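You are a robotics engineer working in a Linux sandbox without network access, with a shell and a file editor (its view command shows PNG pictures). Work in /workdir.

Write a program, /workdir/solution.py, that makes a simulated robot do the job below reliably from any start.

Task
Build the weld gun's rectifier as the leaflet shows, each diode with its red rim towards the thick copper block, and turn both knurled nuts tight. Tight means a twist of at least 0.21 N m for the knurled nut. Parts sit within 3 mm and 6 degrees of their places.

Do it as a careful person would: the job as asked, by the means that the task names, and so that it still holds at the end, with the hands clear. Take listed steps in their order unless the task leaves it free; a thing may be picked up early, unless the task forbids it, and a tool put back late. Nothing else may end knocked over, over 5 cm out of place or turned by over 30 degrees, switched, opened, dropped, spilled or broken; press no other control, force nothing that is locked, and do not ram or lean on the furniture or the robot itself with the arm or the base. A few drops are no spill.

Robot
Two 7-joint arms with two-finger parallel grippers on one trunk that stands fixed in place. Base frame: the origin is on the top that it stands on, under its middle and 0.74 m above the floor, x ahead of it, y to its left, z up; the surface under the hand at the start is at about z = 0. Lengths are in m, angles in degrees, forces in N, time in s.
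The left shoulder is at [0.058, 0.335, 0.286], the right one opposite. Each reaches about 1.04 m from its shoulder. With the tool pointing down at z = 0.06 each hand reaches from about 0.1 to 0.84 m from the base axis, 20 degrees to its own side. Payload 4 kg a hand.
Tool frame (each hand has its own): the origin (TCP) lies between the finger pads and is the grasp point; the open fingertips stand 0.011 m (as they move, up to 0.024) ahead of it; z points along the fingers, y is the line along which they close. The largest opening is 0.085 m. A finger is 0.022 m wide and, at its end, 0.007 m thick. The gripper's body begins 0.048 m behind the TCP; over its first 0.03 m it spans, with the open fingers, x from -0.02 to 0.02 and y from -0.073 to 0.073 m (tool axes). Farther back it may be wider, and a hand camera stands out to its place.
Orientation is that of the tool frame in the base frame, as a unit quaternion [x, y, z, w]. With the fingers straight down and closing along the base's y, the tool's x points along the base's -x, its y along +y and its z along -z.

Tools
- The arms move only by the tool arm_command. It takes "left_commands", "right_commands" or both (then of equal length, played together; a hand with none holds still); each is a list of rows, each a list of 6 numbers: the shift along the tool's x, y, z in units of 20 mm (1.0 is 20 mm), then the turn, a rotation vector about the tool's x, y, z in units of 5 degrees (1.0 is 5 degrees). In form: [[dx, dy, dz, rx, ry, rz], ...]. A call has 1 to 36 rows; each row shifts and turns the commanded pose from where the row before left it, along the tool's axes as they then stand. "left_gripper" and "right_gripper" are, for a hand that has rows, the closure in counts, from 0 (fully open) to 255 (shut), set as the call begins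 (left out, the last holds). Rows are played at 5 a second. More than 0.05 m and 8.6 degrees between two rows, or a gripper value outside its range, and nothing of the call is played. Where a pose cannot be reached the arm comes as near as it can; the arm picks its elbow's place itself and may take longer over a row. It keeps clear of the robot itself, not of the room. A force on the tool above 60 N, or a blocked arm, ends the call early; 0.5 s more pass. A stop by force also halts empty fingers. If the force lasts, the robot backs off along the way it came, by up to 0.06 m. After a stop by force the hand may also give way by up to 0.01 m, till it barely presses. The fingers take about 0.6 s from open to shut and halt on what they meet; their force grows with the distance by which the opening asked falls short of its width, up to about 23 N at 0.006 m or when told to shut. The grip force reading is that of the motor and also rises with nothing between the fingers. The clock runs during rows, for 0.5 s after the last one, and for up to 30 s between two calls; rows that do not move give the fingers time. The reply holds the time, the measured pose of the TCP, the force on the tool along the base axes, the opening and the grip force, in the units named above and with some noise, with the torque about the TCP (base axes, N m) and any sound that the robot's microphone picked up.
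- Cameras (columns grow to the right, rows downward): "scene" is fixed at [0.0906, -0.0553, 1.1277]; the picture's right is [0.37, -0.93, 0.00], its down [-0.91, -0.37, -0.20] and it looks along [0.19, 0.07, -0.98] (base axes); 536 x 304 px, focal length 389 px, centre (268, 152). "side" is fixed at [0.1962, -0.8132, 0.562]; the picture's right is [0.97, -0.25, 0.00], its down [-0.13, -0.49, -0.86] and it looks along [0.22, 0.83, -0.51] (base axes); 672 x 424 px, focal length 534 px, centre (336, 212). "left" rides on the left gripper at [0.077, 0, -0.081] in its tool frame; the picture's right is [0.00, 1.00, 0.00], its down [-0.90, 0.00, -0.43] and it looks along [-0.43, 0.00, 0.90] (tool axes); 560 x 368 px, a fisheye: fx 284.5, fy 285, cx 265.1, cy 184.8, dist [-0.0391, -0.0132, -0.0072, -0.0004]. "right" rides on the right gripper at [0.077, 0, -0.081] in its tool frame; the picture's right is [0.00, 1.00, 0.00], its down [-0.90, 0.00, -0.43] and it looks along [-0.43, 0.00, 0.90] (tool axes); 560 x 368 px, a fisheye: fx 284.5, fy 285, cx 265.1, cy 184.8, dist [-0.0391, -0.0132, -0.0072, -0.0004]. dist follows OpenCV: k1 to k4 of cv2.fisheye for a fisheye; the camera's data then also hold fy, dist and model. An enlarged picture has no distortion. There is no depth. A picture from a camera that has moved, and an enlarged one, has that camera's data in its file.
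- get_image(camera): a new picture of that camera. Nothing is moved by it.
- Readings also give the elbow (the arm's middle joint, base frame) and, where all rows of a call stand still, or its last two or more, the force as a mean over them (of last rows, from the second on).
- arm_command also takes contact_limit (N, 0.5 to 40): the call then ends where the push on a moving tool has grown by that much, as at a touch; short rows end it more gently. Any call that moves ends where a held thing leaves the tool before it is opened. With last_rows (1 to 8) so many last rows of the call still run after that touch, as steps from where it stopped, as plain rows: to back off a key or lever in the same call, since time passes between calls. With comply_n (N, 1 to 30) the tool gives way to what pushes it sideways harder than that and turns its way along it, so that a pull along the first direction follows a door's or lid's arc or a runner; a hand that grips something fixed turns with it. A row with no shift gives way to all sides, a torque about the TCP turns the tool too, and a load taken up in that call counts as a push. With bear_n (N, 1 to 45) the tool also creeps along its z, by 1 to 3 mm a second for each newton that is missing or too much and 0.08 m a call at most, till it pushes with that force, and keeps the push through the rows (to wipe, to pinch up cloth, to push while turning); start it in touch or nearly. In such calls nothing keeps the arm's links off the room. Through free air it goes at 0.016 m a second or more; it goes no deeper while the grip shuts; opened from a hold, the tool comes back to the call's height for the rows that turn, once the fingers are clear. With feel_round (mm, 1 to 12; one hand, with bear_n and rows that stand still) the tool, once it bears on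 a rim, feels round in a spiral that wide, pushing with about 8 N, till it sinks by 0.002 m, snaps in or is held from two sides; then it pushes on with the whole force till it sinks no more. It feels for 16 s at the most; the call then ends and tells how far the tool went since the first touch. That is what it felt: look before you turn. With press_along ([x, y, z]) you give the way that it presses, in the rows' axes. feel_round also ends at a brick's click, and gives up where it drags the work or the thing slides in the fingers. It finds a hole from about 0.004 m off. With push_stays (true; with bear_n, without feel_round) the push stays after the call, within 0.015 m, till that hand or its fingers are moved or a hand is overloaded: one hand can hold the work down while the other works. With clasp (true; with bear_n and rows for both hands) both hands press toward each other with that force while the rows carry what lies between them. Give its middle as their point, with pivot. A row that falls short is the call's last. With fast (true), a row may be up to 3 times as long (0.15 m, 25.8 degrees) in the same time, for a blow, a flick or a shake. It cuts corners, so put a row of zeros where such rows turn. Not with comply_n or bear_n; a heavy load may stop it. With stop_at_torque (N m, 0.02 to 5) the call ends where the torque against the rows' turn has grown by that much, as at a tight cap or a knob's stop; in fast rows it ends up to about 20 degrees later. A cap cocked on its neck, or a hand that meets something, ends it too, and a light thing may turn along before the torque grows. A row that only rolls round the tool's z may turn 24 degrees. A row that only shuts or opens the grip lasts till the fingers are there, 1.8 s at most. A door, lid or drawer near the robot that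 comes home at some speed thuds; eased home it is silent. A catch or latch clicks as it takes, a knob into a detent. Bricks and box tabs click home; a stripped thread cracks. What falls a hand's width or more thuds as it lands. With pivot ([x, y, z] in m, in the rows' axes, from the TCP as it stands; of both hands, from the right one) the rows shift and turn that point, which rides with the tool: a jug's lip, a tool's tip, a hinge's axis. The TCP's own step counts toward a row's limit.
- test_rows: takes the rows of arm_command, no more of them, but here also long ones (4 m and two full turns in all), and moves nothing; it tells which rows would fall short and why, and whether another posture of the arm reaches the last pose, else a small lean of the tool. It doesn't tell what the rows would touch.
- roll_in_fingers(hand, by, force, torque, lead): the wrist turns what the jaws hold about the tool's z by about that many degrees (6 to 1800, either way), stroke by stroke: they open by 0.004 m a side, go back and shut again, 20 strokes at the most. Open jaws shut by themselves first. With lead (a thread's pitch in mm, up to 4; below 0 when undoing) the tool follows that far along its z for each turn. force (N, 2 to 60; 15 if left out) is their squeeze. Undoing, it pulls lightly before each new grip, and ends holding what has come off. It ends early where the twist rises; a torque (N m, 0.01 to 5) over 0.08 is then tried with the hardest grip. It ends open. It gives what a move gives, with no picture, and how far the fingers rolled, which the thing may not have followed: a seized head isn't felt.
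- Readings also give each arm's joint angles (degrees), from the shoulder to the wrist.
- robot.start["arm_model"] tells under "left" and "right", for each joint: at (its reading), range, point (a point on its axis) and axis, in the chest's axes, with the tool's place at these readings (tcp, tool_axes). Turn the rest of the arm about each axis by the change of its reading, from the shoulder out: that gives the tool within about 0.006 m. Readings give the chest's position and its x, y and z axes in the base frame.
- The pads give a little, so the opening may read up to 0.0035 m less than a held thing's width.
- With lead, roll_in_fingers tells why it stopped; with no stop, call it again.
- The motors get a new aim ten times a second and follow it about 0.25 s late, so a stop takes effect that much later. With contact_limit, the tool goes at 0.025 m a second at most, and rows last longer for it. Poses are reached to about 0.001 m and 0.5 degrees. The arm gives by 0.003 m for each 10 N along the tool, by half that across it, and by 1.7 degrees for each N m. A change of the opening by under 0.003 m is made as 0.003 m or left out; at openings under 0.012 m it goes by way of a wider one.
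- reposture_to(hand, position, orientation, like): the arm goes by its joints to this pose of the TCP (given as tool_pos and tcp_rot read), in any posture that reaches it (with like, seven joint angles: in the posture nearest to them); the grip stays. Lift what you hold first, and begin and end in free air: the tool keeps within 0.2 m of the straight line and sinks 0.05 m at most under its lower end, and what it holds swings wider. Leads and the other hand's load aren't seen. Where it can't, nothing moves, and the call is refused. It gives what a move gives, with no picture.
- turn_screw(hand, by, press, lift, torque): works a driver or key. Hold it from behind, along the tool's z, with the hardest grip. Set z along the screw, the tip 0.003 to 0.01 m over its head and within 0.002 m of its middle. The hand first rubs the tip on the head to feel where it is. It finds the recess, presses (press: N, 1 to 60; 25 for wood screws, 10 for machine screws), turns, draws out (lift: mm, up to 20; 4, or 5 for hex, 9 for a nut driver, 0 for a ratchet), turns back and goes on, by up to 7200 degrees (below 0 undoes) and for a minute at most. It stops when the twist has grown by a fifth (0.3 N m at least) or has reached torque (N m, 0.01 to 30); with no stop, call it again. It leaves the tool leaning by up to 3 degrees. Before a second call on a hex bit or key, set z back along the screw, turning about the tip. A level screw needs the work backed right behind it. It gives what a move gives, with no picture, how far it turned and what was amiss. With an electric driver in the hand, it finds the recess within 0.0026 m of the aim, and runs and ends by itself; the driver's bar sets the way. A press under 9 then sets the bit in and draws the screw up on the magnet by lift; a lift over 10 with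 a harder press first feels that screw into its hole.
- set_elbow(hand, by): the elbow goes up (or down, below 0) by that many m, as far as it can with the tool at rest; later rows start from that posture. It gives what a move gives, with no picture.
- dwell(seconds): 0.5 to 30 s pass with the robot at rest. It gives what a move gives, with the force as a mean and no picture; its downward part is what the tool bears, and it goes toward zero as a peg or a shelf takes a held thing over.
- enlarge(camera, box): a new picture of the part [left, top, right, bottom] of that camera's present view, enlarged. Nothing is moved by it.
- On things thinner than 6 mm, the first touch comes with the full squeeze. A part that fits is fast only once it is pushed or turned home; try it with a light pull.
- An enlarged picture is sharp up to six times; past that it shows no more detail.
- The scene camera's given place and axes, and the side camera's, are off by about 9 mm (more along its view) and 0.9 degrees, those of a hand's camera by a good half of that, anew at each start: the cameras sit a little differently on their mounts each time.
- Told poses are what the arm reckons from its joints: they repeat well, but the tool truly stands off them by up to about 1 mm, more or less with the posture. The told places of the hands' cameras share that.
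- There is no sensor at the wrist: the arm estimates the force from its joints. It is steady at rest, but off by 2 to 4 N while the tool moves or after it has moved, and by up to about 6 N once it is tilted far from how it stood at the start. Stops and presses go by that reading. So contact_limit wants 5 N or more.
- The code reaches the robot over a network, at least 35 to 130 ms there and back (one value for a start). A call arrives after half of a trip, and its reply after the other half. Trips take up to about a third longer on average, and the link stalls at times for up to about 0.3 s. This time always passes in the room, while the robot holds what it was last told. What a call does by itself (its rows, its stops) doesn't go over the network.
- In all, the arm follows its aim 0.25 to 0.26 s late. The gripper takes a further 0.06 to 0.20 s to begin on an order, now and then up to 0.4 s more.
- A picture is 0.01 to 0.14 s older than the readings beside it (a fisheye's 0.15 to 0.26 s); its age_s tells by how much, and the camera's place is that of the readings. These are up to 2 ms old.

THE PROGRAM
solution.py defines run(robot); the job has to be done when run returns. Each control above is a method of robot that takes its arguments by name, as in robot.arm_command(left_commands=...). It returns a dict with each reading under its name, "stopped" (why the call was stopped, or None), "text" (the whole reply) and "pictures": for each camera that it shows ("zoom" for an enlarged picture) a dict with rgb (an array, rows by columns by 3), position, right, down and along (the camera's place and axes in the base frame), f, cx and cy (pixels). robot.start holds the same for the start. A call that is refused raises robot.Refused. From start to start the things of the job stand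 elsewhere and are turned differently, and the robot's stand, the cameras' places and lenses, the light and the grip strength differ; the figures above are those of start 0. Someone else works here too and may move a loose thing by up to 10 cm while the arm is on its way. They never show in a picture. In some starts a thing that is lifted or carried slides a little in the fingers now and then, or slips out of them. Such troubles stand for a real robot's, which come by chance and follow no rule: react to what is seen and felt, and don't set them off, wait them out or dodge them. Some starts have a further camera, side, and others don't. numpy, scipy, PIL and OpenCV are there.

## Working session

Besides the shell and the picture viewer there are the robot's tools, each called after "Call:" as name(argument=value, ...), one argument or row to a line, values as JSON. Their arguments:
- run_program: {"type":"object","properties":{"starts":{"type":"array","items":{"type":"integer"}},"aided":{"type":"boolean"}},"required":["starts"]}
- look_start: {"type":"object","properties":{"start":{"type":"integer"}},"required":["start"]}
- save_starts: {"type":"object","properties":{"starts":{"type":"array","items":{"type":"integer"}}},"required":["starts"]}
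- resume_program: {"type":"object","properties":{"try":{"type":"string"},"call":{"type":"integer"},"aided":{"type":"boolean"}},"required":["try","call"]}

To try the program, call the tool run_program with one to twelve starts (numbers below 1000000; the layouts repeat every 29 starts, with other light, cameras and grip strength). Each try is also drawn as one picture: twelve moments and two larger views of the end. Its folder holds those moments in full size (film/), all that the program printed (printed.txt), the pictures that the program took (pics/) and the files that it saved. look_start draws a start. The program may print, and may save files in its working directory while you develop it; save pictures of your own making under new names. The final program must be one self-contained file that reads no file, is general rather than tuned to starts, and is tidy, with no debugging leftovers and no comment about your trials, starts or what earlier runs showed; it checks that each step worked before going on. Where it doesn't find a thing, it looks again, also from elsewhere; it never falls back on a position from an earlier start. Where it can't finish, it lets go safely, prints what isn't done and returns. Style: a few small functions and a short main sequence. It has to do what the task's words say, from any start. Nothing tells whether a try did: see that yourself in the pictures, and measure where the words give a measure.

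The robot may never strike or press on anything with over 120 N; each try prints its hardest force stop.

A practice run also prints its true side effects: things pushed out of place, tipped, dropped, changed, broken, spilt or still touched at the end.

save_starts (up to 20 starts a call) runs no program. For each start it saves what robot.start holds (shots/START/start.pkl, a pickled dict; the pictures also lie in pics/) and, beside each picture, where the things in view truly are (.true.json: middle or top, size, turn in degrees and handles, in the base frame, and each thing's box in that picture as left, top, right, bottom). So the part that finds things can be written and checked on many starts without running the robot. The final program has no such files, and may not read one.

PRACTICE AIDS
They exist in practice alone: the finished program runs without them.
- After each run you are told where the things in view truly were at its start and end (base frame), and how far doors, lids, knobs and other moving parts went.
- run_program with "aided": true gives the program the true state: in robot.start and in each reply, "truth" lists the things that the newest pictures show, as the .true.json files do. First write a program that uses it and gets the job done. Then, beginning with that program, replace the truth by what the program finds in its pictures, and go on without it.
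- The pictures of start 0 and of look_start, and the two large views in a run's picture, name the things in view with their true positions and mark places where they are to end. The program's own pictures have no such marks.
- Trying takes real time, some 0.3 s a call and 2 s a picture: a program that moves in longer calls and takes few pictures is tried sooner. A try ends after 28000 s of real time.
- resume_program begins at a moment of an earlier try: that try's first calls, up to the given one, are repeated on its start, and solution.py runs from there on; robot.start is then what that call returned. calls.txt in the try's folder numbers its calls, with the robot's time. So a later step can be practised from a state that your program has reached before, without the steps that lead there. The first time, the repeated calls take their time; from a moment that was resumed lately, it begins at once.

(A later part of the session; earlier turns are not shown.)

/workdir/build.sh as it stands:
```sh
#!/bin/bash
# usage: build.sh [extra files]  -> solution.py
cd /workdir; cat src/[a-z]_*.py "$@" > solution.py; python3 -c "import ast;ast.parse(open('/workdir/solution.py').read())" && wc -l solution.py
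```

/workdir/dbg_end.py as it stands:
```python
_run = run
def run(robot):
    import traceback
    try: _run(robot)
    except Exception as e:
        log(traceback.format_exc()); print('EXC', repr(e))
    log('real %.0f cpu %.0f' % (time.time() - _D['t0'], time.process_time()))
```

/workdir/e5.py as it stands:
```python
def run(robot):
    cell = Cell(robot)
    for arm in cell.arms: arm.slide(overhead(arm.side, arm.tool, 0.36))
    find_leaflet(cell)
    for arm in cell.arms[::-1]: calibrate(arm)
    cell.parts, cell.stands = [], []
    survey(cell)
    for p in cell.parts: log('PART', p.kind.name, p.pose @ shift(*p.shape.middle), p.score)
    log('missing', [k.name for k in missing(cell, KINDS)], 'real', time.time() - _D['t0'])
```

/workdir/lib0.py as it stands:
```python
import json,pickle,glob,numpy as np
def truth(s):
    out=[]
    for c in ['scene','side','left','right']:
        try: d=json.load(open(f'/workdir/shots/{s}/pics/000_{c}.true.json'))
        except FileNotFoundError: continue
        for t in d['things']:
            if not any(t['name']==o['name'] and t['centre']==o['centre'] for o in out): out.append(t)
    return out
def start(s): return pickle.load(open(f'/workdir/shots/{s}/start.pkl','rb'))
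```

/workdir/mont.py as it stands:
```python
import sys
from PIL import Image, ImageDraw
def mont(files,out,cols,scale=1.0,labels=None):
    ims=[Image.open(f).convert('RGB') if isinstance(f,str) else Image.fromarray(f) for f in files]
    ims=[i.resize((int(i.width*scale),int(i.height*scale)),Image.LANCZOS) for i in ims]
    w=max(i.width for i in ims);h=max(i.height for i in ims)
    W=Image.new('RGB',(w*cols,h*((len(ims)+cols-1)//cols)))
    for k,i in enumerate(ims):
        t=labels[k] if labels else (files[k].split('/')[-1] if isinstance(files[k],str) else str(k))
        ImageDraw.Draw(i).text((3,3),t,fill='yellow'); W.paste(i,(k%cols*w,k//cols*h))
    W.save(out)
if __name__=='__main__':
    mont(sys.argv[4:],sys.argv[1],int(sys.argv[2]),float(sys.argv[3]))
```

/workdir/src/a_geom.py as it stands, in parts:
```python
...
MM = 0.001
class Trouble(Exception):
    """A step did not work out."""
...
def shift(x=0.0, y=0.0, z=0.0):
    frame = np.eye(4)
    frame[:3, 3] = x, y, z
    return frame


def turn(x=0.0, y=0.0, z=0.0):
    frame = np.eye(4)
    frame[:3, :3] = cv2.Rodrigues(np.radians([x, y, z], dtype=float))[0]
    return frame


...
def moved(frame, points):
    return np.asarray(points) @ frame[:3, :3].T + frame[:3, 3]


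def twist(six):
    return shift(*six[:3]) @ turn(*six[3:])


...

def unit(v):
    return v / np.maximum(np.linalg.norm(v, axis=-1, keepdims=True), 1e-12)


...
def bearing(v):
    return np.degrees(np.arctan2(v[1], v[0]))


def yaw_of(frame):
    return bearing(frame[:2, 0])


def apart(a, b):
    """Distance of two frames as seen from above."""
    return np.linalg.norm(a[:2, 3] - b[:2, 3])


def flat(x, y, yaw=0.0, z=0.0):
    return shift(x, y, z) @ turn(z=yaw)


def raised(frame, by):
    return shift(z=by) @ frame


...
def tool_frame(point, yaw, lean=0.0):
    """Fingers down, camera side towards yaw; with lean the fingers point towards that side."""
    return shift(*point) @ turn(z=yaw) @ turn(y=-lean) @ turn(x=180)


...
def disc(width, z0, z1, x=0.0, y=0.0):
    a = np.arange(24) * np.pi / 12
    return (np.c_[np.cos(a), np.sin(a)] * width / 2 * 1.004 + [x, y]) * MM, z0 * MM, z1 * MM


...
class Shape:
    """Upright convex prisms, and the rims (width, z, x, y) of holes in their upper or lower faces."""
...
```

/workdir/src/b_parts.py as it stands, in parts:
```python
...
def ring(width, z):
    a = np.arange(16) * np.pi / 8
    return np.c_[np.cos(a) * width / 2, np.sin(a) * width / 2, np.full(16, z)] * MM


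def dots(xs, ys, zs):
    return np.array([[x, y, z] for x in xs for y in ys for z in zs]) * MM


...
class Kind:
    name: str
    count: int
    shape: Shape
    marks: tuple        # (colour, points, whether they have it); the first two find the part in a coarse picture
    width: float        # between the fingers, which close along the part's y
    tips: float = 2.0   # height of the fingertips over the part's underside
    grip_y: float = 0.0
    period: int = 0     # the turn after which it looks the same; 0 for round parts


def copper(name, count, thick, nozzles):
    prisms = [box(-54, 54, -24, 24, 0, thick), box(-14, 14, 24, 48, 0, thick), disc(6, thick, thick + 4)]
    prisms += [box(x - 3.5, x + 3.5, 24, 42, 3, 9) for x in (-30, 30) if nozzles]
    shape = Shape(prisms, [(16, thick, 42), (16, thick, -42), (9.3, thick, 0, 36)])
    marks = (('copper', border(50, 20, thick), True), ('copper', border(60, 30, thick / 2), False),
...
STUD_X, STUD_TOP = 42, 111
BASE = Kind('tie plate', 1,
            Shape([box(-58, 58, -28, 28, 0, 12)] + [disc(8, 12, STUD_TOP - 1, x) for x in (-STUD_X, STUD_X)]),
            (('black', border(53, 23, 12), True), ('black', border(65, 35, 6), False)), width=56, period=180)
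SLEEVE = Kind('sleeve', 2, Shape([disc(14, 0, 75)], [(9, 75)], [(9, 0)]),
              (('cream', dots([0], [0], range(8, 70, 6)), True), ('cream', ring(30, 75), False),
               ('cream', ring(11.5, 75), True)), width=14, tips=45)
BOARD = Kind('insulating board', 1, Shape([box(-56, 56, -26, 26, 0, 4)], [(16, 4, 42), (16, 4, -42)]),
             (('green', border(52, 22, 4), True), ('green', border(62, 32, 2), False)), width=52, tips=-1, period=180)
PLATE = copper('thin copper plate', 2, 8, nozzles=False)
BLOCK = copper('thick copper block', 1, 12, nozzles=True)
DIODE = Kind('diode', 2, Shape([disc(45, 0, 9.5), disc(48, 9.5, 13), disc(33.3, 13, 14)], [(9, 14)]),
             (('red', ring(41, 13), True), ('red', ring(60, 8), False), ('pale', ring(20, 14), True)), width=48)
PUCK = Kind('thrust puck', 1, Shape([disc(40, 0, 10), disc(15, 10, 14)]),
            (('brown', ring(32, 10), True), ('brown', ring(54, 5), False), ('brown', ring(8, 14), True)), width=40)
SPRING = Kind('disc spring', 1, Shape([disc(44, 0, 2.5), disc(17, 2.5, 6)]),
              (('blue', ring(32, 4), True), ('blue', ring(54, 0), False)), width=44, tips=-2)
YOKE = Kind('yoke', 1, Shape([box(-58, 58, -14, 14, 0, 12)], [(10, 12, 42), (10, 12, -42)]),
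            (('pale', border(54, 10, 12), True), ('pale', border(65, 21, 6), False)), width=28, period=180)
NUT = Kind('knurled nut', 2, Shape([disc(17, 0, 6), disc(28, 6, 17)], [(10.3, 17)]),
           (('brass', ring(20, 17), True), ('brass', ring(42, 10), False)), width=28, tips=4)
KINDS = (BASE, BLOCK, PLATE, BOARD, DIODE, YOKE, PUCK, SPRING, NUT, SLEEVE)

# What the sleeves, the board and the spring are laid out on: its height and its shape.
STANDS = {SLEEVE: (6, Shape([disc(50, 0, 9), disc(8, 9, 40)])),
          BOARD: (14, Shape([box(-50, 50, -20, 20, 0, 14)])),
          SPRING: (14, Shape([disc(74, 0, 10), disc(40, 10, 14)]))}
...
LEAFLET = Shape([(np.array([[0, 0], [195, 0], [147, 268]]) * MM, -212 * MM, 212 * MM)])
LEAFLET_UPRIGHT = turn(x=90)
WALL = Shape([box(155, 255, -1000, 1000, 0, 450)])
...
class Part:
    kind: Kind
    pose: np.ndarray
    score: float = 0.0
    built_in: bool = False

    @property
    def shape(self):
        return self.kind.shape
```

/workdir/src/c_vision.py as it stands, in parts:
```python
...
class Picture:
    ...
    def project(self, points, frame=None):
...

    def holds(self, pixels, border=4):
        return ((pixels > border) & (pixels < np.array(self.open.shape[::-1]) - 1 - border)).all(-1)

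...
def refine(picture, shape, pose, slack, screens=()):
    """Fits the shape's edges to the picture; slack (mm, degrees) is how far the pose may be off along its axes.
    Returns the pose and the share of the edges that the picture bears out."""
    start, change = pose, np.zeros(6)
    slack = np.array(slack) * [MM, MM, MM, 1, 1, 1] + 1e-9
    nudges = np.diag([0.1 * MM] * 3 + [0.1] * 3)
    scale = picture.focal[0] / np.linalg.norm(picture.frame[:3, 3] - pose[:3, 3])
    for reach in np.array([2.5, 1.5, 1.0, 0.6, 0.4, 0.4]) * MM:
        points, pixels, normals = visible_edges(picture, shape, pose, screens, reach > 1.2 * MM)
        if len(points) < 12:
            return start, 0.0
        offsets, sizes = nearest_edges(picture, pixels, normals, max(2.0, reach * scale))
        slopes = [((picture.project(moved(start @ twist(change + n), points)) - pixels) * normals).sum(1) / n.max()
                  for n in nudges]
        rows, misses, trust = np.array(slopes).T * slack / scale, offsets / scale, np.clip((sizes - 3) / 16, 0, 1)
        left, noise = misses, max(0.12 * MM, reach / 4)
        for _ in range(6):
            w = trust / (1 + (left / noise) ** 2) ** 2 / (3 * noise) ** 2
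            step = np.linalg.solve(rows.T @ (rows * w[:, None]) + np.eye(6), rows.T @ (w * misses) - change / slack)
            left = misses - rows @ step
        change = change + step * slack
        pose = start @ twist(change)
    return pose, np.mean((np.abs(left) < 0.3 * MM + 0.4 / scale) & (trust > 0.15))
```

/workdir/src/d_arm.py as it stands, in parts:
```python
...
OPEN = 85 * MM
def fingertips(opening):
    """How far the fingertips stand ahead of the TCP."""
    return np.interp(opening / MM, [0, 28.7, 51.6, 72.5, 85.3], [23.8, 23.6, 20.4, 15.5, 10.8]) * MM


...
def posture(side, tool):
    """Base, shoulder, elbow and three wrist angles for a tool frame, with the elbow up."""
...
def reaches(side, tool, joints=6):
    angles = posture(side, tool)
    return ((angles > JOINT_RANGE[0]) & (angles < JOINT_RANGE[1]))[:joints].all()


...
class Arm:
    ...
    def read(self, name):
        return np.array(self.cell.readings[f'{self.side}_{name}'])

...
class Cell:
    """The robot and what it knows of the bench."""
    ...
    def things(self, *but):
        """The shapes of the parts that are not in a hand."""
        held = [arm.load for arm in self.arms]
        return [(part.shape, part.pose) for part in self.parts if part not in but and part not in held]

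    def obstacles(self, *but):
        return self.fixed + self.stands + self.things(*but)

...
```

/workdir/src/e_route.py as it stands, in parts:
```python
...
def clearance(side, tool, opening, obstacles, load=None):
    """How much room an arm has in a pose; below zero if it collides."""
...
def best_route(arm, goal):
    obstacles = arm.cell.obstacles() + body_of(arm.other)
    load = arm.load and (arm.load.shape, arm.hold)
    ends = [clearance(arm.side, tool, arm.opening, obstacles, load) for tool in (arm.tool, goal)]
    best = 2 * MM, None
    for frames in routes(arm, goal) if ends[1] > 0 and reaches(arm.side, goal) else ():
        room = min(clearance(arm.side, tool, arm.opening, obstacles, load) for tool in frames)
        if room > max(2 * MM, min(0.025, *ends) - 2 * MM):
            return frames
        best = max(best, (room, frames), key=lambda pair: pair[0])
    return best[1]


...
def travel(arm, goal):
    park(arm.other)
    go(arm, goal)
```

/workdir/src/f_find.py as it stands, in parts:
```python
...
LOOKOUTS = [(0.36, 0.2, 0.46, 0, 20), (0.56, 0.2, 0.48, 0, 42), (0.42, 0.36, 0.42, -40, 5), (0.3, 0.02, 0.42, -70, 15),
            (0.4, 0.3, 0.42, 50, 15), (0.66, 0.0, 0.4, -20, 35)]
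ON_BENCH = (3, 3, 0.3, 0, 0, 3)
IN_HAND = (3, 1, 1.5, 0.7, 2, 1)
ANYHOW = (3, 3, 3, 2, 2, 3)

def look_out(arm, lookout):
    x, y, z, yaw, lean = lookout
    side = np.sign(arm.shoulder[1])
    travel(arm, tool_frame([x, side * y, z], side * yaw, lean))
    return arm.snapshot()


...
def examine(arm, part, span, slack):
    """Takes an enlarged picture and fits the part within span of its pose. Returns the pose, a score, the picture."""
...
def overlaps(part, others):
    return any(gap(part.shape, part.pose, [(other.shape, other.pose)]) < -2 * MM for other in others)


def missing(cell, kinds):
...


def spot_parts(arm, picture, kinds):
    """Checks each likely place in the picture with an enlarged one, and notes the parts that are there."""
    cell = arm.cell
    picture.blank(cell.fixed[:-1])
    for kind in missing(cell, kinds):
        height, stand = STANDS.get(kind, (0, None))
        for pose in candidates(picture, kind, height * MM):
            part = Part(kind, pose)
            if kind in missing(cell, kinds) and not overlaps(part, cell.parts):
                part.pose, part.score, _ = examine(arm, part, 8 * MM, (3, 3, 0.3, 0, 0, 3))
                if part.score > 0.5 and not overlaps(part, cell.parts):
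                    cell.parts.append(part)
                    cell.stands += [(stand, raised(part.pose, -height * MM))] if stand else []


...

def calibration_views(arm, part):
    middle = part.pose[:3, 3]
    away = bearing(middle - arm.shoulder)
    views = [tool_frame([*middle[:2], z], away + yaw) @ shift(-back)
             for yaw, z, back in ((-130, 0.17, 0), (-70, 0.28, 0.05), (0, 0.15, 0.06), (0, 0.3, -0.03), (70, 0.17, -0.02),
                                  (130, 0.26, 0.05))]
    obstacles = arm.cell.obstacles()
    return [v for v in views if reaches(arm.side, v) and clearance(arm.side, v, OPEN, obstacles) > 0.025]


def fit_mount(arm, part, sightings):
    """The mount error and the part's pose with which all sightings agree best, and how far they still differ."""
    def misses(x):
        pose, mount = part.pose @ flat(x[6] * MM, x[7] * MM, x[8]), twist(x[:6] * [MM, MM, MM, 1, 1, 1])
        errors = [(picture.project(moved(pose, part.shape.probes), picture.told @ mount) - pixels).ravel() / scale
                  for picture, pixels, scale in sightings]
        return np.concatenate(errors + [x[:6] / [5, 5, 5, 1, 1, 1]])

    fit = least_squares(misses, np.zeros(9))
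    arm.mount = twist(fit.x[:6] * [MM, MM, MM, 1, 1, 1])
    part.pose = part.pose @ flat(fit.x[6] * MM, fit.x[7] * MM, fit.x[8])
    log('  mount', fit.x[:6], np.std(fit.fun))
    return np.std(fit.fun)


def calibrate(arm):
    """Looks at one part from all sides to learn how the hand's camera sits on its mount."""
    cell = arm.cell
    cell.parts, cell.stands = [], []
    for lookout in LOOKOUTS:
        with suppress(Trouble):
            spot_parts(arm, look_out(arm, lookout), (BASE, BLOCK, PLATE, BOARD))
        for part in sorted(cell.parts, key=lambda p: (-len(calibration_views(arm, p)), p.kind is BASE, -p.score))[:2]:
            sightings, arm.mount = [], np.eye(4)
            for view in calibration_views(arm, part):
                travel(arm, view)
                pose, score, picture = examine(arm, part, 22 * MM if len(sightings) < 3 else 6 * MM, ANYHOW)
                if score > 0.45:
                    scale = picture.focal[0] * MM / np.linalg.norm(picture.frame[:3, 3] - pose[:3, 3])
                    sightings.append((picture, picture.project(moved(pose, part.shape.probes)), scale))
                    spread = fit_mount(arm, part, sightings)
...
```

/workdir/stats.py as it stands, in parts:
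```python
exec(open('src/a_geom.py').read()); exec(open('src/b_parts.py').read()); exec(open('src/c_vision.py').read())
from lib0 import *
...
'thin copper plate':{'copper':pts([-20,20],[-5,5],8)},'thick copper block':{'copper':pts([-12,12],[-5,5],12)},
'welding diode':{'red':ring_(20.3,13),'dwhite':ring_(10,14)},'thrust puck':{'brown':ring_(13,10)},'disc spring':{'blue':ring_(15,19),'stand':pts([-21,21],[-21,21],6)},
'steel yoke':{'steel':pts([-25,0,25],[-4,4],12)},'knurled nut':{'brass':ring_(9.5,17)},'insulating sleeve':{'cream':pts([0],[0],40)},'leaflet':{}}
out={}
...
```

```bash
cd /workdir && grep -vE "score 0\.[01]" runs/011_start7/log.txt | cut -c1-130 | sed -n 7,60p; echo; grep -vE "score 0\.[01]" runs/011_start14/log.txt | cut -c1-130| sed -n 7,30p; echo; grep -E "mount|PART|missing" runs/011_start9/log.txt | tail -22
```

```text
30 leaflet (580.6 160.4 0.0 y96.0 t0.0) 0.401 
34  go r (360.0 -200.0 460.0 y0.0 t20.0) elbow 0.06 [-12 -12 -32  90   0  82 -21] 
34   see r tie plate (565.7 -120.7 -0.0 y71.7 t0.0) d [0.3 -0.5 -0.0 | -0.0 0.0 -0.3] score 0.39 edges 0.41 #1
34   see r thick copper block (643.8 -269.5 -0.0 y19.6 t0.0) d [0.5 -0.5 -0.0 | 0.0 0.0 1.6] score 0.34 edges 0.36 #5
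34   see r thin copper plate (648.0 -267.4 -0.0 y19.5 t0.0) d [5.1 0.2 -0.0 | -0.0 0.0 1.5] score 0.24 edges 0.34 #8
34   see r thin copper plate (474.0 -275.4 0.0 y-93.7 t0.0) d [-1.0 0.4 0.0 | -0.0 0.0 -3.7] score 0.36 edges 0.37 #9
34   see r thin copper plate (184.9 -142.9 0.0 y148.9 t0.0) d [-0.8 -0.3 0.0 | 0.0 -0.0 -4.1] score 0.40 edges 0.42 #10
34   see r insulating board (400.6 76.2 14.1 y-0.5 t0.0) d [-1.0 0.5 0.1 | 0.0 -0.0 -0.5] score 0.60 edges 0.60 #11
42  go r (353.7 93.2 280.0 y-20.0 t0.0) elbow 0.05 [ 44  31 -19  72  10  79 -83] 
42   see r insulating board (397.1 83.7 14.1 y-0.6 t0.1) d [-3.6 7.5 -0.1 | -0.1 0.0 -0.1] score 0.41 edges 0.41 #12
48  go r (362.1 30.2 150.0 y50.0 t0.0) elbow 0.03 [ 43  32 -10  95   6  54  -5] 
48   see r insulating board (396.4 78.8 12.9 y-0.5 t0.2) d [-4.3 2.6 -1.2 | 0.2 -0.1 -0.0] score 0.47 edges 0.47 #13
48   mount [-0.01  0.51 -1.07 -0.16  0.05  0.02] 0.011 
52  go r (560.0 -200.0 480.0 y0.0 t42.0) elbow 0.00 [ 31   0   8  89  20  53 -31] 
52   see r tie plate (574.0 -117.9 -0.0 y72.0 t0.0) d [1.5 -0.9 -0.0 | 0.0 0.0 -0.0] score 0.50 edges 0.51 #14
52   see r thick copper block (651.6 -267.7 0.0 y20.0 t0.0) d [0.1 -1.0 0.0 | -0.0 -0.0 2.0] score 0.31 edges 0.32 #15
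52   see r thin copper plate (481.4 -275.2 -0.0 y-93.2 t0.0) d [-2.8 -0.3 -0.0 | -0.0 0.0 -3.2] score 0.32 edges 0.33 #18
57  go r (349.0 94.9 280.0 y-19.5 t0.0) elbow 0.01 [ 54  29  -3  73   2  78 -76] 
57   see r insulating board (397.2 81.5 13.8 y-0.5 t0.1) d [1.1 3.3 -0.3 | -0.1 0.1 -0.0] score 0.38 edges 0.38 #19
61  go r (358.0 31.9 150.0 y50.5 t0.0) elbow 0.05 [ 38  33 -18  95  12  55 -10] 
61   see r insulating board (396.4 79.1 13.0 y-0.5 t0.2) d [0.3 0.9 -1.1 | 0.2 -0.1 0.0] score 0.43 edges 0.43 #20
65  go r (540.3 -81.0 280.0 y-47.6 t0.0) elbow 0.01 [ 31  33   7  66  -4  81 -72] 
65   see r tie plate (568.8 -116.6 -0.3 y71.7 t0.3) d [-0.4 5.3 -0.3 | -0.1 -0.3 -0.2] score 0.57 edges 0.62 #21
65   mount [-0.    0.12 -0.25  0.04  0.28  0.13] 0.010 
70  go r (420.0 -360.0 420.0 y40.0 t5.0) elbow 0.01 [-8  4  0 82 -4 91 47] 
70   see r thin copper plate (473.7 -286.1 -0.0 y-91.6 t0.0) d [0.1 0.0 -0.0 | 0.0 -0.0 -1.6] score 0.31 edges 0.33 #25
70   see r thin copper plate (185.9 -152.7 -0.0 y149.5 t0.0) d [-0.7 0.8 -0.0 | 0.0 0.0 -3.5] score 0.30 edges 0.31 #26
76  go r (349.0 94.9 280.0 y-19.5 t0.0) elbow 0.02 [ 52  29  -6  73   4  78 -78] 
76   see r insulating board (397.1 81.5 13.7 y-0.5 t0.1) d [0.9 3.3 -0.4 | 0.0 0.1 -0.0] score 0.40 edges 0.40 #28
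80  go r (358.0 31.9 150.0 y50.5 t0.0) elbow 0.06 [ 36  33 -22  95  14  55 -12] 
80   see r insulating board (395.9 79.0 13.2 y-0.5 t0.1) d [-0.2 0.8 -0.9 | 0.1 -0.1 -0.0] score 0.39 edges 0.39 #29
84  go r (533.6 -81.3 280.0 y-47.3 t0.0) elbow 0.00 [ 29  32   4  68  -2  80 -73] 
84   see r tie plate (568.1 -117.1 -0.7 y71.8 t0.1) d [1.1 -0.2 -0.7 | 0.1 -0.1 0.0] score 0.59 edges 0.65 #30
84   mount [-0.    0.3  -0.63  0.08  0.03  0.02] 0.005 
88  go r (512.1 -141.2 150.0 y22.7 t0.0) elbow 0.04 [ 15  34 -12  91   8  56  -7] 
88   see r tie plate (564.1 -123.2 -2.1 y71.8 t0.9) d [-6.6 2.2 -2.1 | 0.3 -0.9 0.1] score 0.30 edges 0.39 #31
92  go r (300.0 -20.0 420.0 y70.0 t15.0) elbow 0.01 [ 19   1 -29  87  -5  78  23] 
92   see r thick copper block (634.6 -267.4 0.0 y18.8 t0.0) d [0.4 -0.3 0.0 | -0.0 0.0 0.8] score 0.34 edges 0.36 #32
92   see r thin copper plate (639.9 -266.1 -0.0 y19.7 t0.0) d [2.9 1.4 -0.0 | -0.0 0.0 1.7] score 0.21 edges 0.28 #34
92   see r thin copper plate (177.1 -140.8 0.0 y149.0 t0.0) d [-1.5 0.5 0.0 | 0.0 -0.0 -4.0] score 0.41 edges 0.42 #35
97  go r (349.0 94.9 280.0 y-19.5 t0.0) elbow 0.04 [ 47  30 -15  72   8  79 -81] 
97   see r insulating board (397.4 84.0 13.8 y-0.5 t0.2) d [1.2 5.8 -0.3 | -0.1 -0.1 -0.0] score 0.40 edges 0.40 #36
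102  go r (358.0 31.9 150.0 y50.5 t0.0) elbow 0.07 [ 35  33 -24  95  16  55 -14] 
102   see r insulating board (396.3 79.2 13.9 y-0.5 t0.1) d [0.2 1.0 -0.2 | 0.1 0.1 -0.0] score 0.43 edges 0.43 #37
106  go r (534.3 -80.8 280.0 y-47.3 t0.0) elbow 0.00 [ 28  32   1  67  -1  80 -74] 
106   see r tie plate (568.3 -117.3 -1.3 y71.7 t0.1) d [0.4 0.0 -1.3 | 0.0 -0.1 -0.0] score 0.53 edges 0.65 #38
106   mount [-0.    0.55 -1.16  0.05  0.08  0.04] 0.009 
110  go r (512.9 -140.7 150.0 y22.7 t0.0) elbow 0.04 [ 14  35 -14  90  10  57  -8] 
110   see r tie plate (568.6 -119.8 -0.6 y71.9 t1.4) d [-1.7 -1.0 -0.6 | -1.0 1.0 0.1] score 0.26 edges 0.42 #39
114  go r (400.0 -300.0 420.0 y-50.0 t15.0) elbow 0.01 [ 17  -2  -1  90  14  86 -68] 
114   see r thick copper block (648.2 -275.1 -0.0 y19.6 t0.0) d [0.4 -2.2 -0.0 | -0.0 0.0 1.6] score 0.35 edges 0.37 #40
114   see r thin copper plate (652.6 -272.2 0.0 y19.5 t0.0) d [5.4 -0.7 0.0 | 0.0 -0.0 1.5] score 0.26 edges 0.35 #43
114   see r thin copper plate (477.5 -281.6 0.0 y-94.7 t0.0) d [-0.4 -0.1 0.0 | -0.0 0.0 -4.7] score 0.42 edges 0.44 #44
114   see r thin copper plate (189.1 -149.6 0.0 y147.7 t0.0) d [-1.9 1.2 0.0 | -0.0 -0.0 -5.3] score 0.41 edges 0.43 #45

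30 leaflet (601.8 -187.5 0.0 y-76.0 t0.0) 0.344 
34  go r (360.0 -200.0 460.0 y0.0 t20.0) elbow 0.03 [  8 -11 -19  91   6  82 -27] 
34   see r tie plate (547.1 77.1 -0.0 y97.4 t0.0) d [-0.2 0.3 -0.0 | 0.0 -0.0 -1.6] score 0.20 edges 0.23 #1
34   see r thick copper block (225.0 251.2 -0.0 y-45.0 t0.0) d [2.7 -2.4 -0.0 | 0.0 0.0 0.0] score 0.64 edges 0.70 #3
34   see r thin copper plate (764.9 231.7 0.0 y166.5 t0.0) d [-1.1 -2.2 0.0 | 0.0 0.0 4.5] score 0.54 edges 0.57 #4
38  go r (560.0 -200.0 480.0 y0.0 t42.0) elbow 0.01 [  5   1 -19  88  21  53 -30] 
38   see r thin copper plate (761.9 227.7 0.0 y166.6 t0.0) d [0.8 4.3 0.0 | 0.0 0.0 4.6] score 0.72 edges 0.72 #6
38   see r thin copper plate (966.9 40.9 0.1 y-60.9 t0.0) d [-0.9 2.8 0.1 | 0.0 -0.0 2.1] score 0.75 edges 0.78 #7
38   see r insulating board (795.9 -75.6 14.0 y0.7 t0.0) d [-0.1 0.8 -0.0 | 0.0 -0.0 0.7] score 0.79 edges 0.79 #8
42  go r (420.0 -360.0 420.0 y40.0 t5.0) elbow 0.01 [-14   4  -6  82  -3  90  47] 
46  go r (300.0 -20.0 420.0 y70.0 t15.0) elbow 0.01 [ 17   1 -32  87  -5  78  23] 
46   see r tie plate (546.5 78.2 0.0 y95.2 t0.0) d [-0.6 -1.1 0.0 | 0.0 -0.0 -3.8] score 0.71 edges 0.72 #9
51  go r (595.7 69.5 260.0 y170.0 t0.0) elbow 0.04 [ 32  62 -38  17  34 104 127] 
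51   see r tie plate (547.9 74.7 1.1 y95.3 t0.7) d [-3.6 -1.1 1.0 | 0.6 -0.4 0.1] score 0.69 edges 0.74 #10
51   mount [ 0.   -0.61  1.27 -0.71 -0.21 -0.1 ] 0.025 
59  go r (400.0 -300.0 420.0 y-50.0 t15.0) elbow 0.00 [ 10  -2  -8  90  14  86 -67] 
67  go r (601.0 63.3 260.0 y169.3 t0.0) elbow 0.03 [ 32  62 -35  15  31 105 128] 
67   see r tie plate (547.7 74.8 1.2 y95.3 t0.3) d [2.5 3.9 1.1 | 0.2 0.3 0.0] score 0.79 edges 0.83 #11
67   mount [-0.   -0.51  1.08 -0.13  0.28  0.13] 0.013 
73  go r (660.0 0.0 400.0 y20.0 t35.0) elbow 0.04 [ 23  29 -16  63  20  56 -21] 
79  go r (598.0 67.5 260.0 y169.7 t0.0) elbow 0.04 [ 32  62 -36  15  33 105 128] 
79   see r tie plate (547.9 74.9 1.0 y95.3 t0.3) d [-1.4 1.1 0.9 | 0.2 0.3 -0.0] score 0.82 edges 0.87 #12
79   mount [ 0.01 -0.43  0.89 -0.14  0.28  0.13] 0.013 
79 Traceback (most recent call last):

59   mount [ 6.58  3.81  8.85  0.01 -0.14  0.47] 0.198 
86   mount [-0.    1.47 -3.11 -0.27  0.23  0.11] 0.030 
89   mount [-0.95 -1.51 -5.46  0.14  0.07 -0.07] 0.063 
93   mount [ 0.85 -2.47 -5.7  -0.02 -0.32  0.31] 0.070 
95   mount [ 0.77 -2.22 -5.47  0.04 -0.29  0.33] 0.114 
99   mount [ 0.89 -2.54 -5.28  0.01 -0.29  0.3 ] 0.174 
102   mount [ 0.89 -2.57 -5.28 -0.   -0.29  0.29] 0.165 
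132 PART thin copper plate (239.8 -0.2 6.0 y-82.6 t0.0) 0.657 
132 PART thin copper plate (245.2 349.6 5.9 y128.1 t0.0) 0.668 
132 PART insulating board (380.3 198.9 15.8 y90.2 t0.0) 0.969 
132 PART diode (311.0 121.3 7.0 y0.2 t0.0) 0.887 
132 PART thrust puck (264.6 -180.4 7.0 y-0.5 t0.0) 0.615 
132 PART disc spring (381.5 -136.7 17.0 y-0.0 t0.0) 0.723 
132 PART knurled nut (367.1 -197.4 8.5 y-0.3 t0.0) 0.677 
132 PART knurled nut (380.2 -321.1 8.5 y0.1 t0.0) 0.647 
132 PART sleeve (188.3 167.5 43.5 y0.0 t0.0) 0.637 
132 PART sleeve (188.4 120.1 43.5 y0.0 t0.0) 0.582 
132 PART diode (158.1 -235.6 7.0 y-0.2 t0.0) 0.832 
132 PART yoke (453.3 -351.4 6.0 y70.1 t0.0) 0.875 
132 PART thick copper block (258.1 -418.9 7.9 y-156.2 t0.0) 0.695 
132 PART tie plate (36.8 -194.2 54.9 y93.3 t0.0) 0.670 
132 missing [] real 229.453 
```

```bash
cd /workdir && R=runs/011_start7; python3 mont.py tmp/m.png 3 1.0 $R/see005.jpg $R/see009.jpg $R/see012.jpg $R/see013.jpg $R/see031.jpg $R/see064.jpg 2>/dev/null || python3 mont.py tmp/m.png 3 1.0 $R/see005.jpg $R/see009.jpg $R/see012.jpg $R/see013.jpg $R/see031.jpg $R/see030.jpg; ls $R/pics | head -20; python3 -c "
from PIL import Image; print(Image.open('tmp/m.png').size)"
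```

```text
000_left.json
000_left.png
000_right.json
000_right.png
000_scene.json
000_scene.png
000_side.json
000_side.png
007_left.json
007_left.png
009_left.json
009_left.png
015_right.json
015_right.png
017_right.json
017_right.png
020_right.json
020_right.png
021_zoom.json
021_zoom.png
(1680, 1120)
```

View /workdir/tmp/m.png

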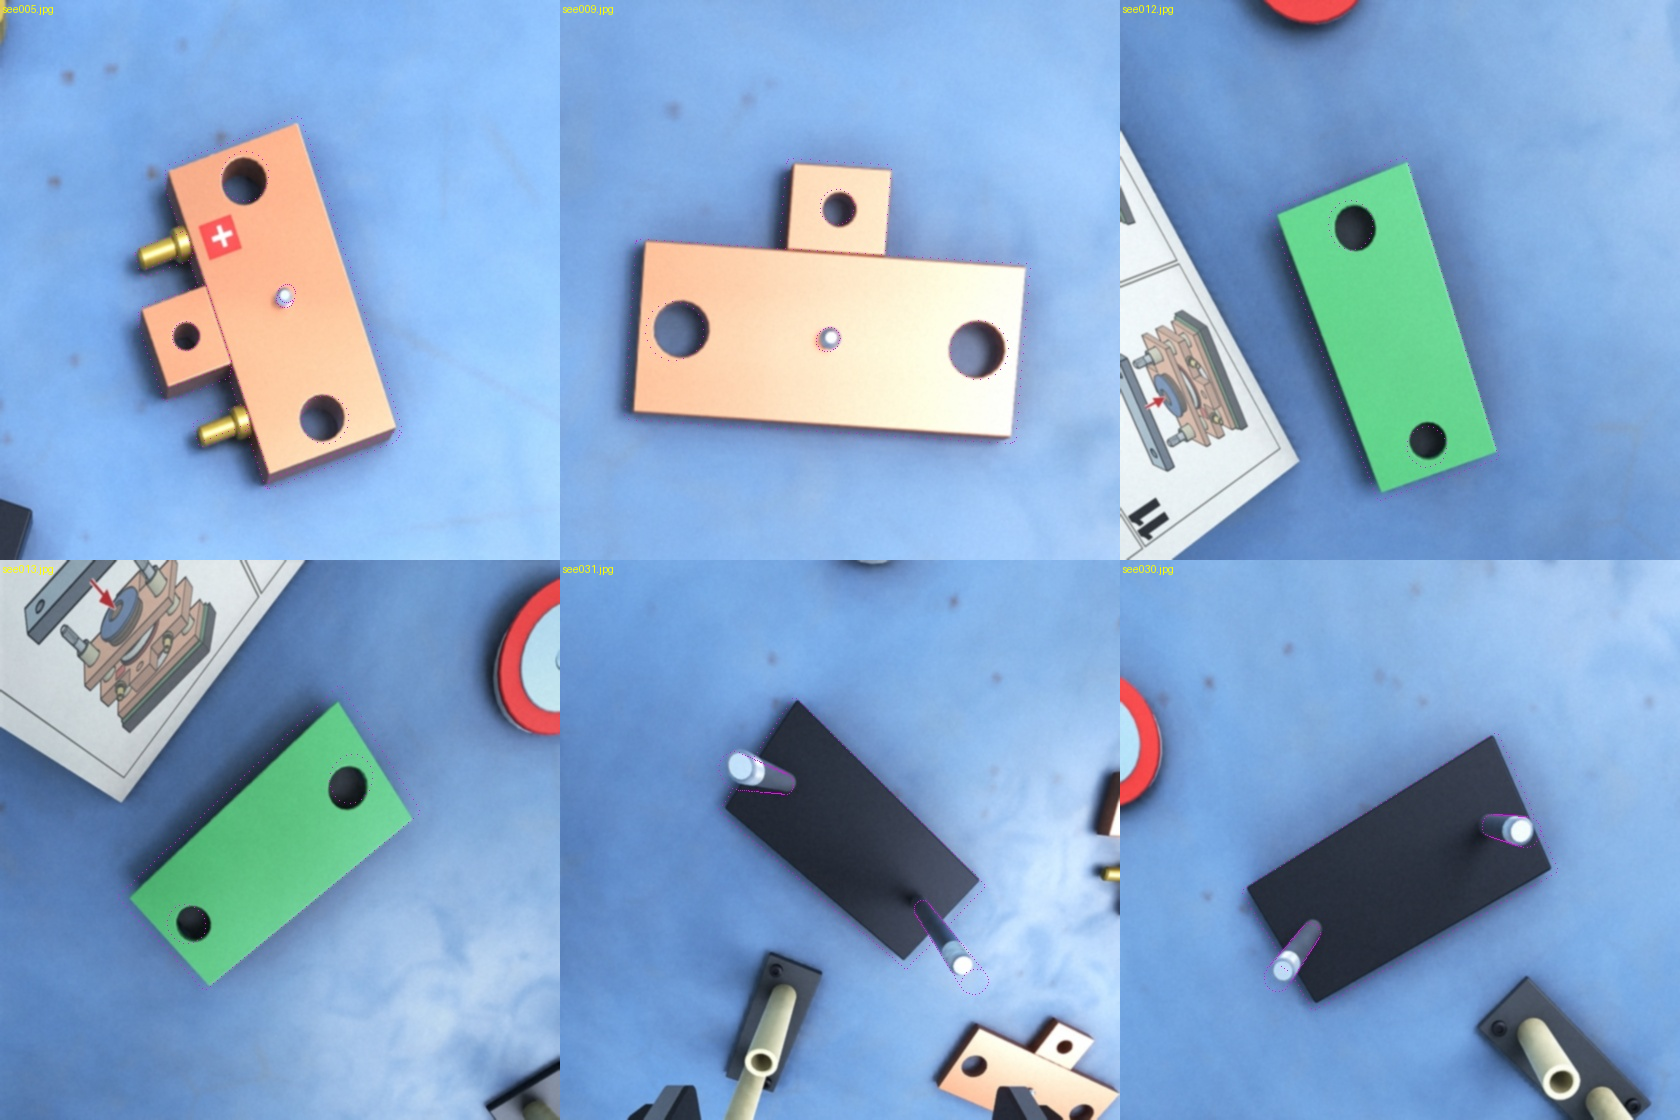

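```bash
cd /workdir && python3 - <<'E'
def sub(p,a,b):
    s=open(p).read(); assert a in s,(p,a); open(p,'w').write(s.replace(a,b))
s=open('src/f_find.py').read()
i=s.index('def calibration_views')
s=s[:i]+'''def calibration_views(arm, part):
    """Poses that roll round one line of sight to the part, far and near, and two beside it. None if there is no room."""
    middle, obstacles = part.pose[:3, 3], arm.cell.obstacles()
    for lean in (0, 15, -15, 30):
        sight = tool_frame(middle, bearing(middle - arm.shoulder), lean)
        views = [sight @ shift(y=side, z=-back) @ turn(z=roll) for side, back, roll in (
            (0, .23, 0), (0, .23, 120), (0, .1, 120), (0, .1, 0), (0, .1, -120), (0, .23, -120), (.06, .2, 0), (-.06, .2, 0))]
        if all(reaches(arm.side, v) and clearance(arm.side, v, OPEN, obstacles) > 0.025 for v in views):
            return views
    return None


def fit_mount(arm, part, sightings):
    """Sets the mount error and the part's pose with which the sightings agree best. Returns what is left, in mm."""
    def misses(x):
        mount = twist(x[:6] * [MM, MM, MM, 1, 1, 1])
        errors = []
        for picture, seen in sightings:
            pose = part.pose @ flat(x[6] * MM, x[7] * MM, x[8])
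            pose = pose if part.kind.period else pose @ turn(z=yaw_of(seen) - yaw_of(pose))
            pixels = picture.project(moved(pose, part.shape.probes), picture.told @ mount)
            errors.append((pixels - picture.project(moved(seen, part.shape.probes))).ravel() / picture.scale(seen) / MM)
        return np.concatenate(errors + [x[:6] / [5, 5, 8, 1, 1, 1]])

    fit = least_squares(misses, np.zeros(9))
    arm.mount = twist(fit.x[:6] * [MM, MM, MM, 1, 1, 1])
    part.pose = part.pose @ flat(fit.x[6] * MM, fit.x[7] * MM, fit.x[8])
    log('  mount', fit.x[:6], np.std(fit.fun))
    return np.std(fit.fun)


def calibrate_on(arm, part, views):
    sightings, arm.mount = [], np.eye(4)
    for view in views:
        travel(arm, view)
        pose, score, picture = examine(arm, part, 24 * MM if len(sightings) < 3 else 8 * MM, ANYHOW)
        if score < 0.45:
            return False
        sightings.append((picture, pose))
        spread = fit_mount(arm, part, sightings)
    return spread < 0.4


def calibrate(arm):
    """Looks at one part from all sides to learn how the hand's camera sits on its mount."""
    cell = arm.cell
    for lookout in LOOKOUTS:
        cell.parts, cell.stands, arm.mount = [], [], np.eye(4)
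        with suppress(Trouble):
            spot_parts(arm, look_out(arm, lookout), (BASE, BLOCK, PLATE, BOARD, DIODE), ANYHOW)
            options = [(part, calibration_views(arm, part)) for part in cell.parts if part.kind is not BASE]
            if any(calibrate_on(arm, part, views) for part, views in options if views):
                return
    raise Trouble(f'the {arm.side} camera could not be calibrated')
'''
open('src/f_find.py','w').write(s)
sub('src/f_find.py','ANYHOW = (3, 3, 3, 2, 2, 3)','ANYHOW = (6, 6, 8, 2, 2, 3)')
sub('src/f_find.py','def spot_parts(arm, picture, kinds):','def spot_parts(arm, picture, kinds, slack=ON_BENCH):')
sub('src/f_find.py',"""                part.pose, part.score, _ = examine(arm, part, 8 * MM, (3, 3, 0.3, 0, 0, 3))
                if part.score > 0.5 and not overlaps(part, cell.parts):
                    cell.parts.append(part)
""","""                pose, score, _ = examine(arm, part, 8 * MM, slack)
                part.pose = levelled(pose, height * MM)
                if score > 0.45 and not overlaps(part, cell.parts):
                    cell.parts.append(part)
""")
sub('src/a_geom.py',"def raised(frame, by):","""def levelled(frame, z):
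    return flat(*frame[:2, 3], yaw_of(frame), z)


def raised(frame, by):""")
sub('src/c_vision.py',"    def holds(self,","""    def scale(self, pose):
        \"\"\"Pixels to the metre at the distance of a pose.\"\"\"
        return self.focal[0] / np.linalg.norm(self.frame[:3, 3] - pose[:3, 3])

    def holds(self,""")
sub('src/c_vision.py',"    scale = picture.focal[0] / np.linalg.norm(picture.frame[:3, 3] - pose[:3, 3])\n","    scale = picture.scale(pose)\n")
sub('src/b_parts.py',"    score: float = 0.0\n","")
sub('e5.py',", p.score)",")")
E
cat > off.py <<'E'
# offline cell built from the true layout
import glob
for f in sorted(glob.glob('/workdir/src/[a-z]_*.py')): exec(compile(open(f).read(),f,'exec'))
from lib0 import truth, start
np.set_printoptions(precision=3,suppress=True,linewidth=200)
def log(*a,**k): pass
NAME={'tie plate':BASE,'insulating sleeve':SLEEVE,'insulating board':BOARD,'thin copper plate':PLATE,'welding diode':DIODE,'thick copper block':BLOCK,'thrust puck':PUCK,'disc spring':SPRING,'steel yoke':YOKE,'knurled nut':NUT}
class R: pass
def all_truth(s):
    T=truth(s)
    if s+29<=48:
        for t in truth(s+29):
            if not any(t['name']==o['name'] and np.linalg.norm(np.subtract(t['centre'],o['centre']))<.01 for o in T): T.append(t)
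    return T
def make_cell(s):
    r=R(); r.start=start(s); cell=Cell(r); T=all_truth(s)
    t=[t for t in T if t['name']=='leaflet'][0]; pose=flat(*t['centre'][:2],t['yaw']+90)@shift(-.097)
    cell.leaflet=pose
    cell.fixed+=[(LEAFLET,pose@LEAFLET_UPRIGHT),(WALL,flat(*moved(pose,[.1,0,0])[:2],90*round(yaw_of(pose)/90)))]
    for t in T:
        k=NAME.get(t['name'])
        if k:
            h,st=STANDS.get(k,(0,None)); p=flat(*t['centre'][:2],t['yaw']+180*(k is BLOCK),h*MM)@shift(*-k.shape.middle[:2])
            cell.parts.append(Part(k,p))
            if st: cell.stands.append((st,raised(p,-h*MM)))
    return cell
E
python3 - <<'E'
exec(open('/workdir/off.py').read())
for s in range(29):
    c=make_cell(s)
    print(s,[k.name for k in missing(c,KINDS)],[[p.kind.name.split()[-1] for p in c.parts if p.kind in (BLOCK,PLATE,BOARD,DIODE) and calibration_views(a,p)] for a in c.arms])
E
```

```text
0 [] [['board', 'plate', 'block', 'diode', 'plate'], ['plate', 'block', 'diode', 'plate']]
1 [] [['board', 'plate', 'plate'], []]
2 [] [['board', 'plate', 'diode', 'plate'], ['block']]
3 [] [['board', 'plate', 'diode', 'plate'], ['diode', 'diode']]
4 [] [['board', 'diode', 'block', 'plate'], ['board', 'diode', 'block']]
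5 [] [['board', 'plate', 'diode', 'plate'], ['block', 'diode']]
6 [] [['board', 'diode', 'diode', 'plate'], ['plate', 'diode', 'block', 'diode']]
7 [] [['board', 'diode', 'plate'], ['board', 'plate', 'diode', 'plate']]
8 [] [['board', 'plate', 'diode', 'diode', 'plate'], ['plate', 'block', 'diode']]
9 [] [['board', 'plate', 'diode', 'plate'], ['plate', 'diode', 'block', 'diode']]
10 [] [['board', 'plate', 'plate'], ['board', 'plate', 'plate']]
11 [] [['board', 'plate', 'block', 'plate'], ['plate', 'diode', 'block']]
12 [] [['board', 'diode', 'block', 'plate'], ['plate', 'diode', 'block', 'diode']]
13 [] [['board', 'plate', 'diode', 'block', 'diode', 'plate'], ['plate', 'block', 'diode']]
14 [] [['block', 'diode'], ['diode']]
15 [] [['board', 'diode', 'block', 'plate'], ['block', 'diode']]
16 [] [['board', 'plate', 'diode', 'diode', 'plate'], ['plate', 'block']]
17 [] [['board', 'plate', 'diode'], ['diode']]
18 [] [['board', 'diode', 'plate'], ['plate', 'block', 'diode']]
19 [] [['board', 'plate', 'diode', 'plate'], ['block', 'plate']]
20 [] [['board', 'plate'], ['block']]
21 [] [['board', 'plate', 'diode', 'block', 'diode', 'plate'], ['diode', 'block', 'diode']]
22 [] [['board', 'plate', 'diode', 'block'], ['board', 'plate', 'diode', 'block', 'plate']]
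23 [] [['board', 'diode', 'block', 'plate'], ['diode', 'block', 'diode', 'plate']]
24 [] [['board', 'diode', 'block', 'diode', 'plate'], ['diode', 'block']]
25 [] [['board', 'block', 'plate'], ['diode']]
26 [] [['board', 'plate', 'diode', 'block', 'plate'], ['block']]
27 [] [['board', 'plate', 'plate'], ['board', 'plate', 'diode', 'plate']]
28 [] [['board', 'plate', 'plate'], ['board', 'plate']]
```

```bash
cd /workdir && cat > sub.py <<'E'
def sub(p,a,b,n=1):
    p=p if '/' in p or p.endswith('.py') else __import__('glob').glob(f'/workdir/src/{p}_*.py')[0]
    s=open(p).read(); assert s.count(a)>=1,('NOT FOUND',p,a); assert n==0 or s.count(a)==n,('COUNT',s.count(a),a); open(p,'w').write(s.replace(a,b))
def cut(p,a,b,new):
    p=p if '/' in p or p.endswith('.py') else __import__('glob').glob(f'/workdir/src/{p}_*.py')[0]
    s=open(p).read(); i=s.index(a); j=s.index(b,i+1) if b else len(s); open(p,'w').write(s[:i]+new+s[j:])
E
python3 - <<'E'
from sub import *
sub('f',"""            (0, .23, 0), (0, .23, 120), (0, .1, 120), (0, .1, 0), (0, .1, -120), (0, .23, -120), (.06, .2, 0), (-.06, .2, 0))]""",
"""            (0, .26, 0), (0, .26, 120), (0, .135, 120), (0, .135, 0), (0, .135, -120), (0, .26, -120),
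            (.06, .2, 0), (-.06, .2, 0))]""")
sub('f',"(BASE, BLOCK, PLATE, BOARD, DIODE), ANYHOW)","KINDS[:-2], ANYHOW)")
sub('f',"for lean in (0, 15, -15, 30):","for lean in (0, 15, -15, 30, -30):")
sub('f',"sight = tool_frame(middle, bearing(middle - arm.shoulder), lean)","sight = tool_frame(middle, bearing(middle - arm.shoulder), lean) @ shift(z=-0.001 * abs(lean))")
exec(open('/workdir/off.py').read())
for s in range(29):
    c=make_cell(s)
    print(s,[len([p.kind.name.split()[-1] for p in c.parts if p.kind in KINDS[1:-2] and calibration_views(a,p)]) for a in c.arms],end='; ')
E
./build.sh dbg.py e5.py dbg_end.py
```

```text
0 [8, 7]; 1 [7, 6]; 2 [7, 7]; 3 [6, 6]; 4 [8, 7]; 5 [8, 6]; 6 [8, 7]; 7 [3, 6]; 8 [9, 6]; 9 [6, 8]; 10 [5, 7]; 11 [9, 8]; 12 [9, 8]; 13 [7, 7]; 14 [5, 5]; 15 [7, 7]; 16 [8, 7]; 17 [6, 9]; 18 [8, 6]; 19 [7, 6]; 20 [7, 6]; 21 [8, 8]; 22 [5, 5]; 23 [9, 7]; 24 [9, 8]; 25 [8, 8]; 26 [7, 5]; 27 [4, 6]; 28 [4, 5]; 925 solution.py
```

```bash
cd /workdir && python3 - <<'E'
from sub import *
sub('d',"""        return self.fixed + self.stands + self.things(*but)""","""        stands = [stand for stand in self.stands if all(apart(stand[1], part.pose) > 0.01 for part in but)]
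        return self.fixed + stands + self.things(*but)""")
sub('b',"PUCK = Kind(","""TURNED_DIODE = Kind('turned diode', 0, Shape([disc(48, 1, 4.5), disc(45, 4.5, 13), disc(33.3, 13, 14)], [(9, 14)]),
                    (('pale', ring(36, 13), True), ('pale', ring(60, 8), False), ('red', ring(38, 13), False)),
                    width=45, tips=6)
PUCK = Kind(""")
sub('b',"# What the sleeves,","""# The leaflet's steps: the part and its place on the tie plate (x, turn, height), and the height at which it meets
# what guides it there.
STEPS = [(SLEEVE, -STUD_X, 0, 12, STUD_TOP), (SLEEVE, STUD_X, 0, 12, STUD_TOP), (BOARD, 0, 0, 12, 87),
         (PLATE, 0, 0, 16, 87), (DIODE, 0, 0, 24, 28), (BLOCK, 0, 180, 38, 87), (TURNED_DIODE, 0, 0, 50, 54),
         (PLATE, 0, 0, 64, 87), (PUCK, 0, 0, 72, 76), (SPRING, 0, 0, 82, 86), (YOKE, 0, 0, 88, STUD_TOP),
         (NUT, -STUD_X, 0, 100, STUD_TOP), (NUT, STUD_X, 0, 100, STUD_TOP)]

# What the sleeves,""")
E
cat > src/g_plan.py <<'E'


# ---------------------------------------------------------------- choosing a hand and a grasp

PAD = dots(range(-11, 12), [0], range(-30, 1))
ROOM = 0.012


def grasps(part, lean):
    """Tool frames in the part's own frame that put the middle of the pads on it."""
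    kind = part.kind
    tips = max(kind.tips * MM, 1.2 * MM - part.pose[2, 3])
    tilted = tool_frame([0, 0, 0], 0, lean)
    pad = moved(tilted @ shift(z=fingertips(kind.width * MM)), PAD)
    up = tips - pad[:, 2].min()
    along = pad[pad[:, 2] + up < kind.shape.height, 0].mean()
    return [flat(0, kind.grip_y * MM, yaw) @ shift(-along, 0, up) @ tilted for yaw in (0, 180)[:1 + (kind.period > 180)]]


def alike(kind, pose):
    return [pose @ turn(z=angle) for angle in range(0, 360, kind.period or 15)]


def merit(arm, part, tools):
    """The room that the opened hand has in these poses, less a little for a far-turned wrist; -1 if out of reach."""
    if not all(reaches(arm.side, tool) for tool in tools):
        return -1.0
    room = clearance(arm.side, tools[0], part.kind.gape, arm.cell.obstacles(part))
    return min(room, ROOM) * (1 - abs(posture(arm.side, tools[0])[5]) / 600)


def best_pick(arm, part, grasp):
    """Of the poses in which the part looks the same, the one for which this grasp works best, after its merit."""
    def rate(tool):
        return merit(arm, part, [tool, raised(tool, part.kind.lift), tool @ shift(z=-0.08)])
    return max(((rate(pose @ grasp), pose) for pose in alike(part.kind, part.pose)), key=first)


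def best_place(arm, part, grasp, place):
    def rate(tool):
        return merit(arm, part, [raised(tool, 4 * MM), raised(tool, max(0.03, 0.125 - place[2, 3]))])
    return max(((rate(pose @ grasp), pose) for pose in alike(part.kind, place)), key=first)
E
python3 - <<'E'
from sub import *
sub('a',"def unit(v):","def first(items):\n    return items[0]\n\n\ndef unit(v):")
sub('b',"""0 for round parts
""","""0 for round parts
    lift: float = 0.03  # how far it has to rise to be free, in m

    @property
    def gape(self):
        return min(self.width + 14, 85) * MM
""")
sub('b',"width=14, tips=45)","width=14, tips=45, lift=0.075)")
sub('e',"key=lambda pair: pair[0]","key=first")
exec(open('/workdir/off.py').read())
import time
for s in range(29):
    c=make_cell(s); t0=time.time(); b=c.base; out=[]
    c.parts=[p for p in c.parts if p.kind is not SLEEVE]
    for a in c.arms:
        o=''
        for kind,x,yaw,z,gate in STEPS:
            p=Part(kind,shift(0,0,.014)); place=b.pose@flat(x*MM,0,yaw,z*MM)
            m=max(best_place(a,p,g,place)[0] for g in grasps(p,0))
            o+='#' if m>.004 else '+' if m>.0015 else '.'
        out.append(o)
    print(s,b.pose[:2,3],round(yaw_of(b.pose)),out,'%.1f'%(time.time()-t0))
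E
```

```text
0 [0.232 0.073] 62 ['#############', '#############'] 1.3
1 [0.213 0.001] -3 ['#############', '#############'] 1.0
2 [ 0.182 -0.008] 174 ['#############', '#############'] 1.3
3 [0.321 0.1  ] 39 ['#############', '#############'] 1.0
4 [0.28  0.066] -82 ['#############', '#############'] 1.0
5 [0.344 0.048] -179 ['#############', '#############'] 1.0
6 [ 0.238 -0.146] 53 ['#############', '.#..#######.#'] 0.7
7 [ 0.57  -0.122] 72 ['.############', '#############'] 0.9
8 [0.354 0.117] 89 ['#############', '#############'] 0.8
9 [ 0.039 -0.193] 93 ['.#..#.#.##..#', '.............'] 0.5
10 [ 0.428 -0.288] 162 ['.#..........#', '#############'] 0.5
11 [0.351 0.056] 168 ['#############', '#############'] 1.0
12 [0.328 0.094] -31 ['#############', '#############'] 1.0
13 [ 0.113 -0.188] 45 ['#############', '.............'] 0.5
14 [0.548 0.076] 95 ['#############', '#############'] 0.8
15 [ 0.319 -0.053] -14 ['#############', '#############'] 0.8
16 [0.056 0.152] -159 ['.............', '#############'] 0.6
17 [ 0.279 -0.086] -90 ['#############', '#############'] 0.9
18 [0.359 0.111] -73 ['#############', '#############'] 1.0
19 [ 0.317 -0.013] 165 ['#############', '#############'] 1.0
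20 [0.365 0.126] -54 ['#############', '#############'] 0.9
21 [0.115 0.09 ] 101 ['#.....######.', '#############'] 0.8
22 [ 0.538 -0.225] -60 ['#..........#.', '#############'] 0.5
23 [0.327 0.117] 40 ['#############', '#############'] 1.0
24 [ 0.272 -0.022] -157 ['#############', '#############'] 0.8
25 [ 0.187 -0.239] -80 ['#############', '.............'] 0.4
26 [0.3   0.153] -168 ['#############', '#############'] 1.0
27 [ 0.701 -0.039] -3 ['...........#.', '#.#.###.####.'] 0.3
28 [ 0.698 -0.157] 172 ['.............', '.############'] 0.3
```

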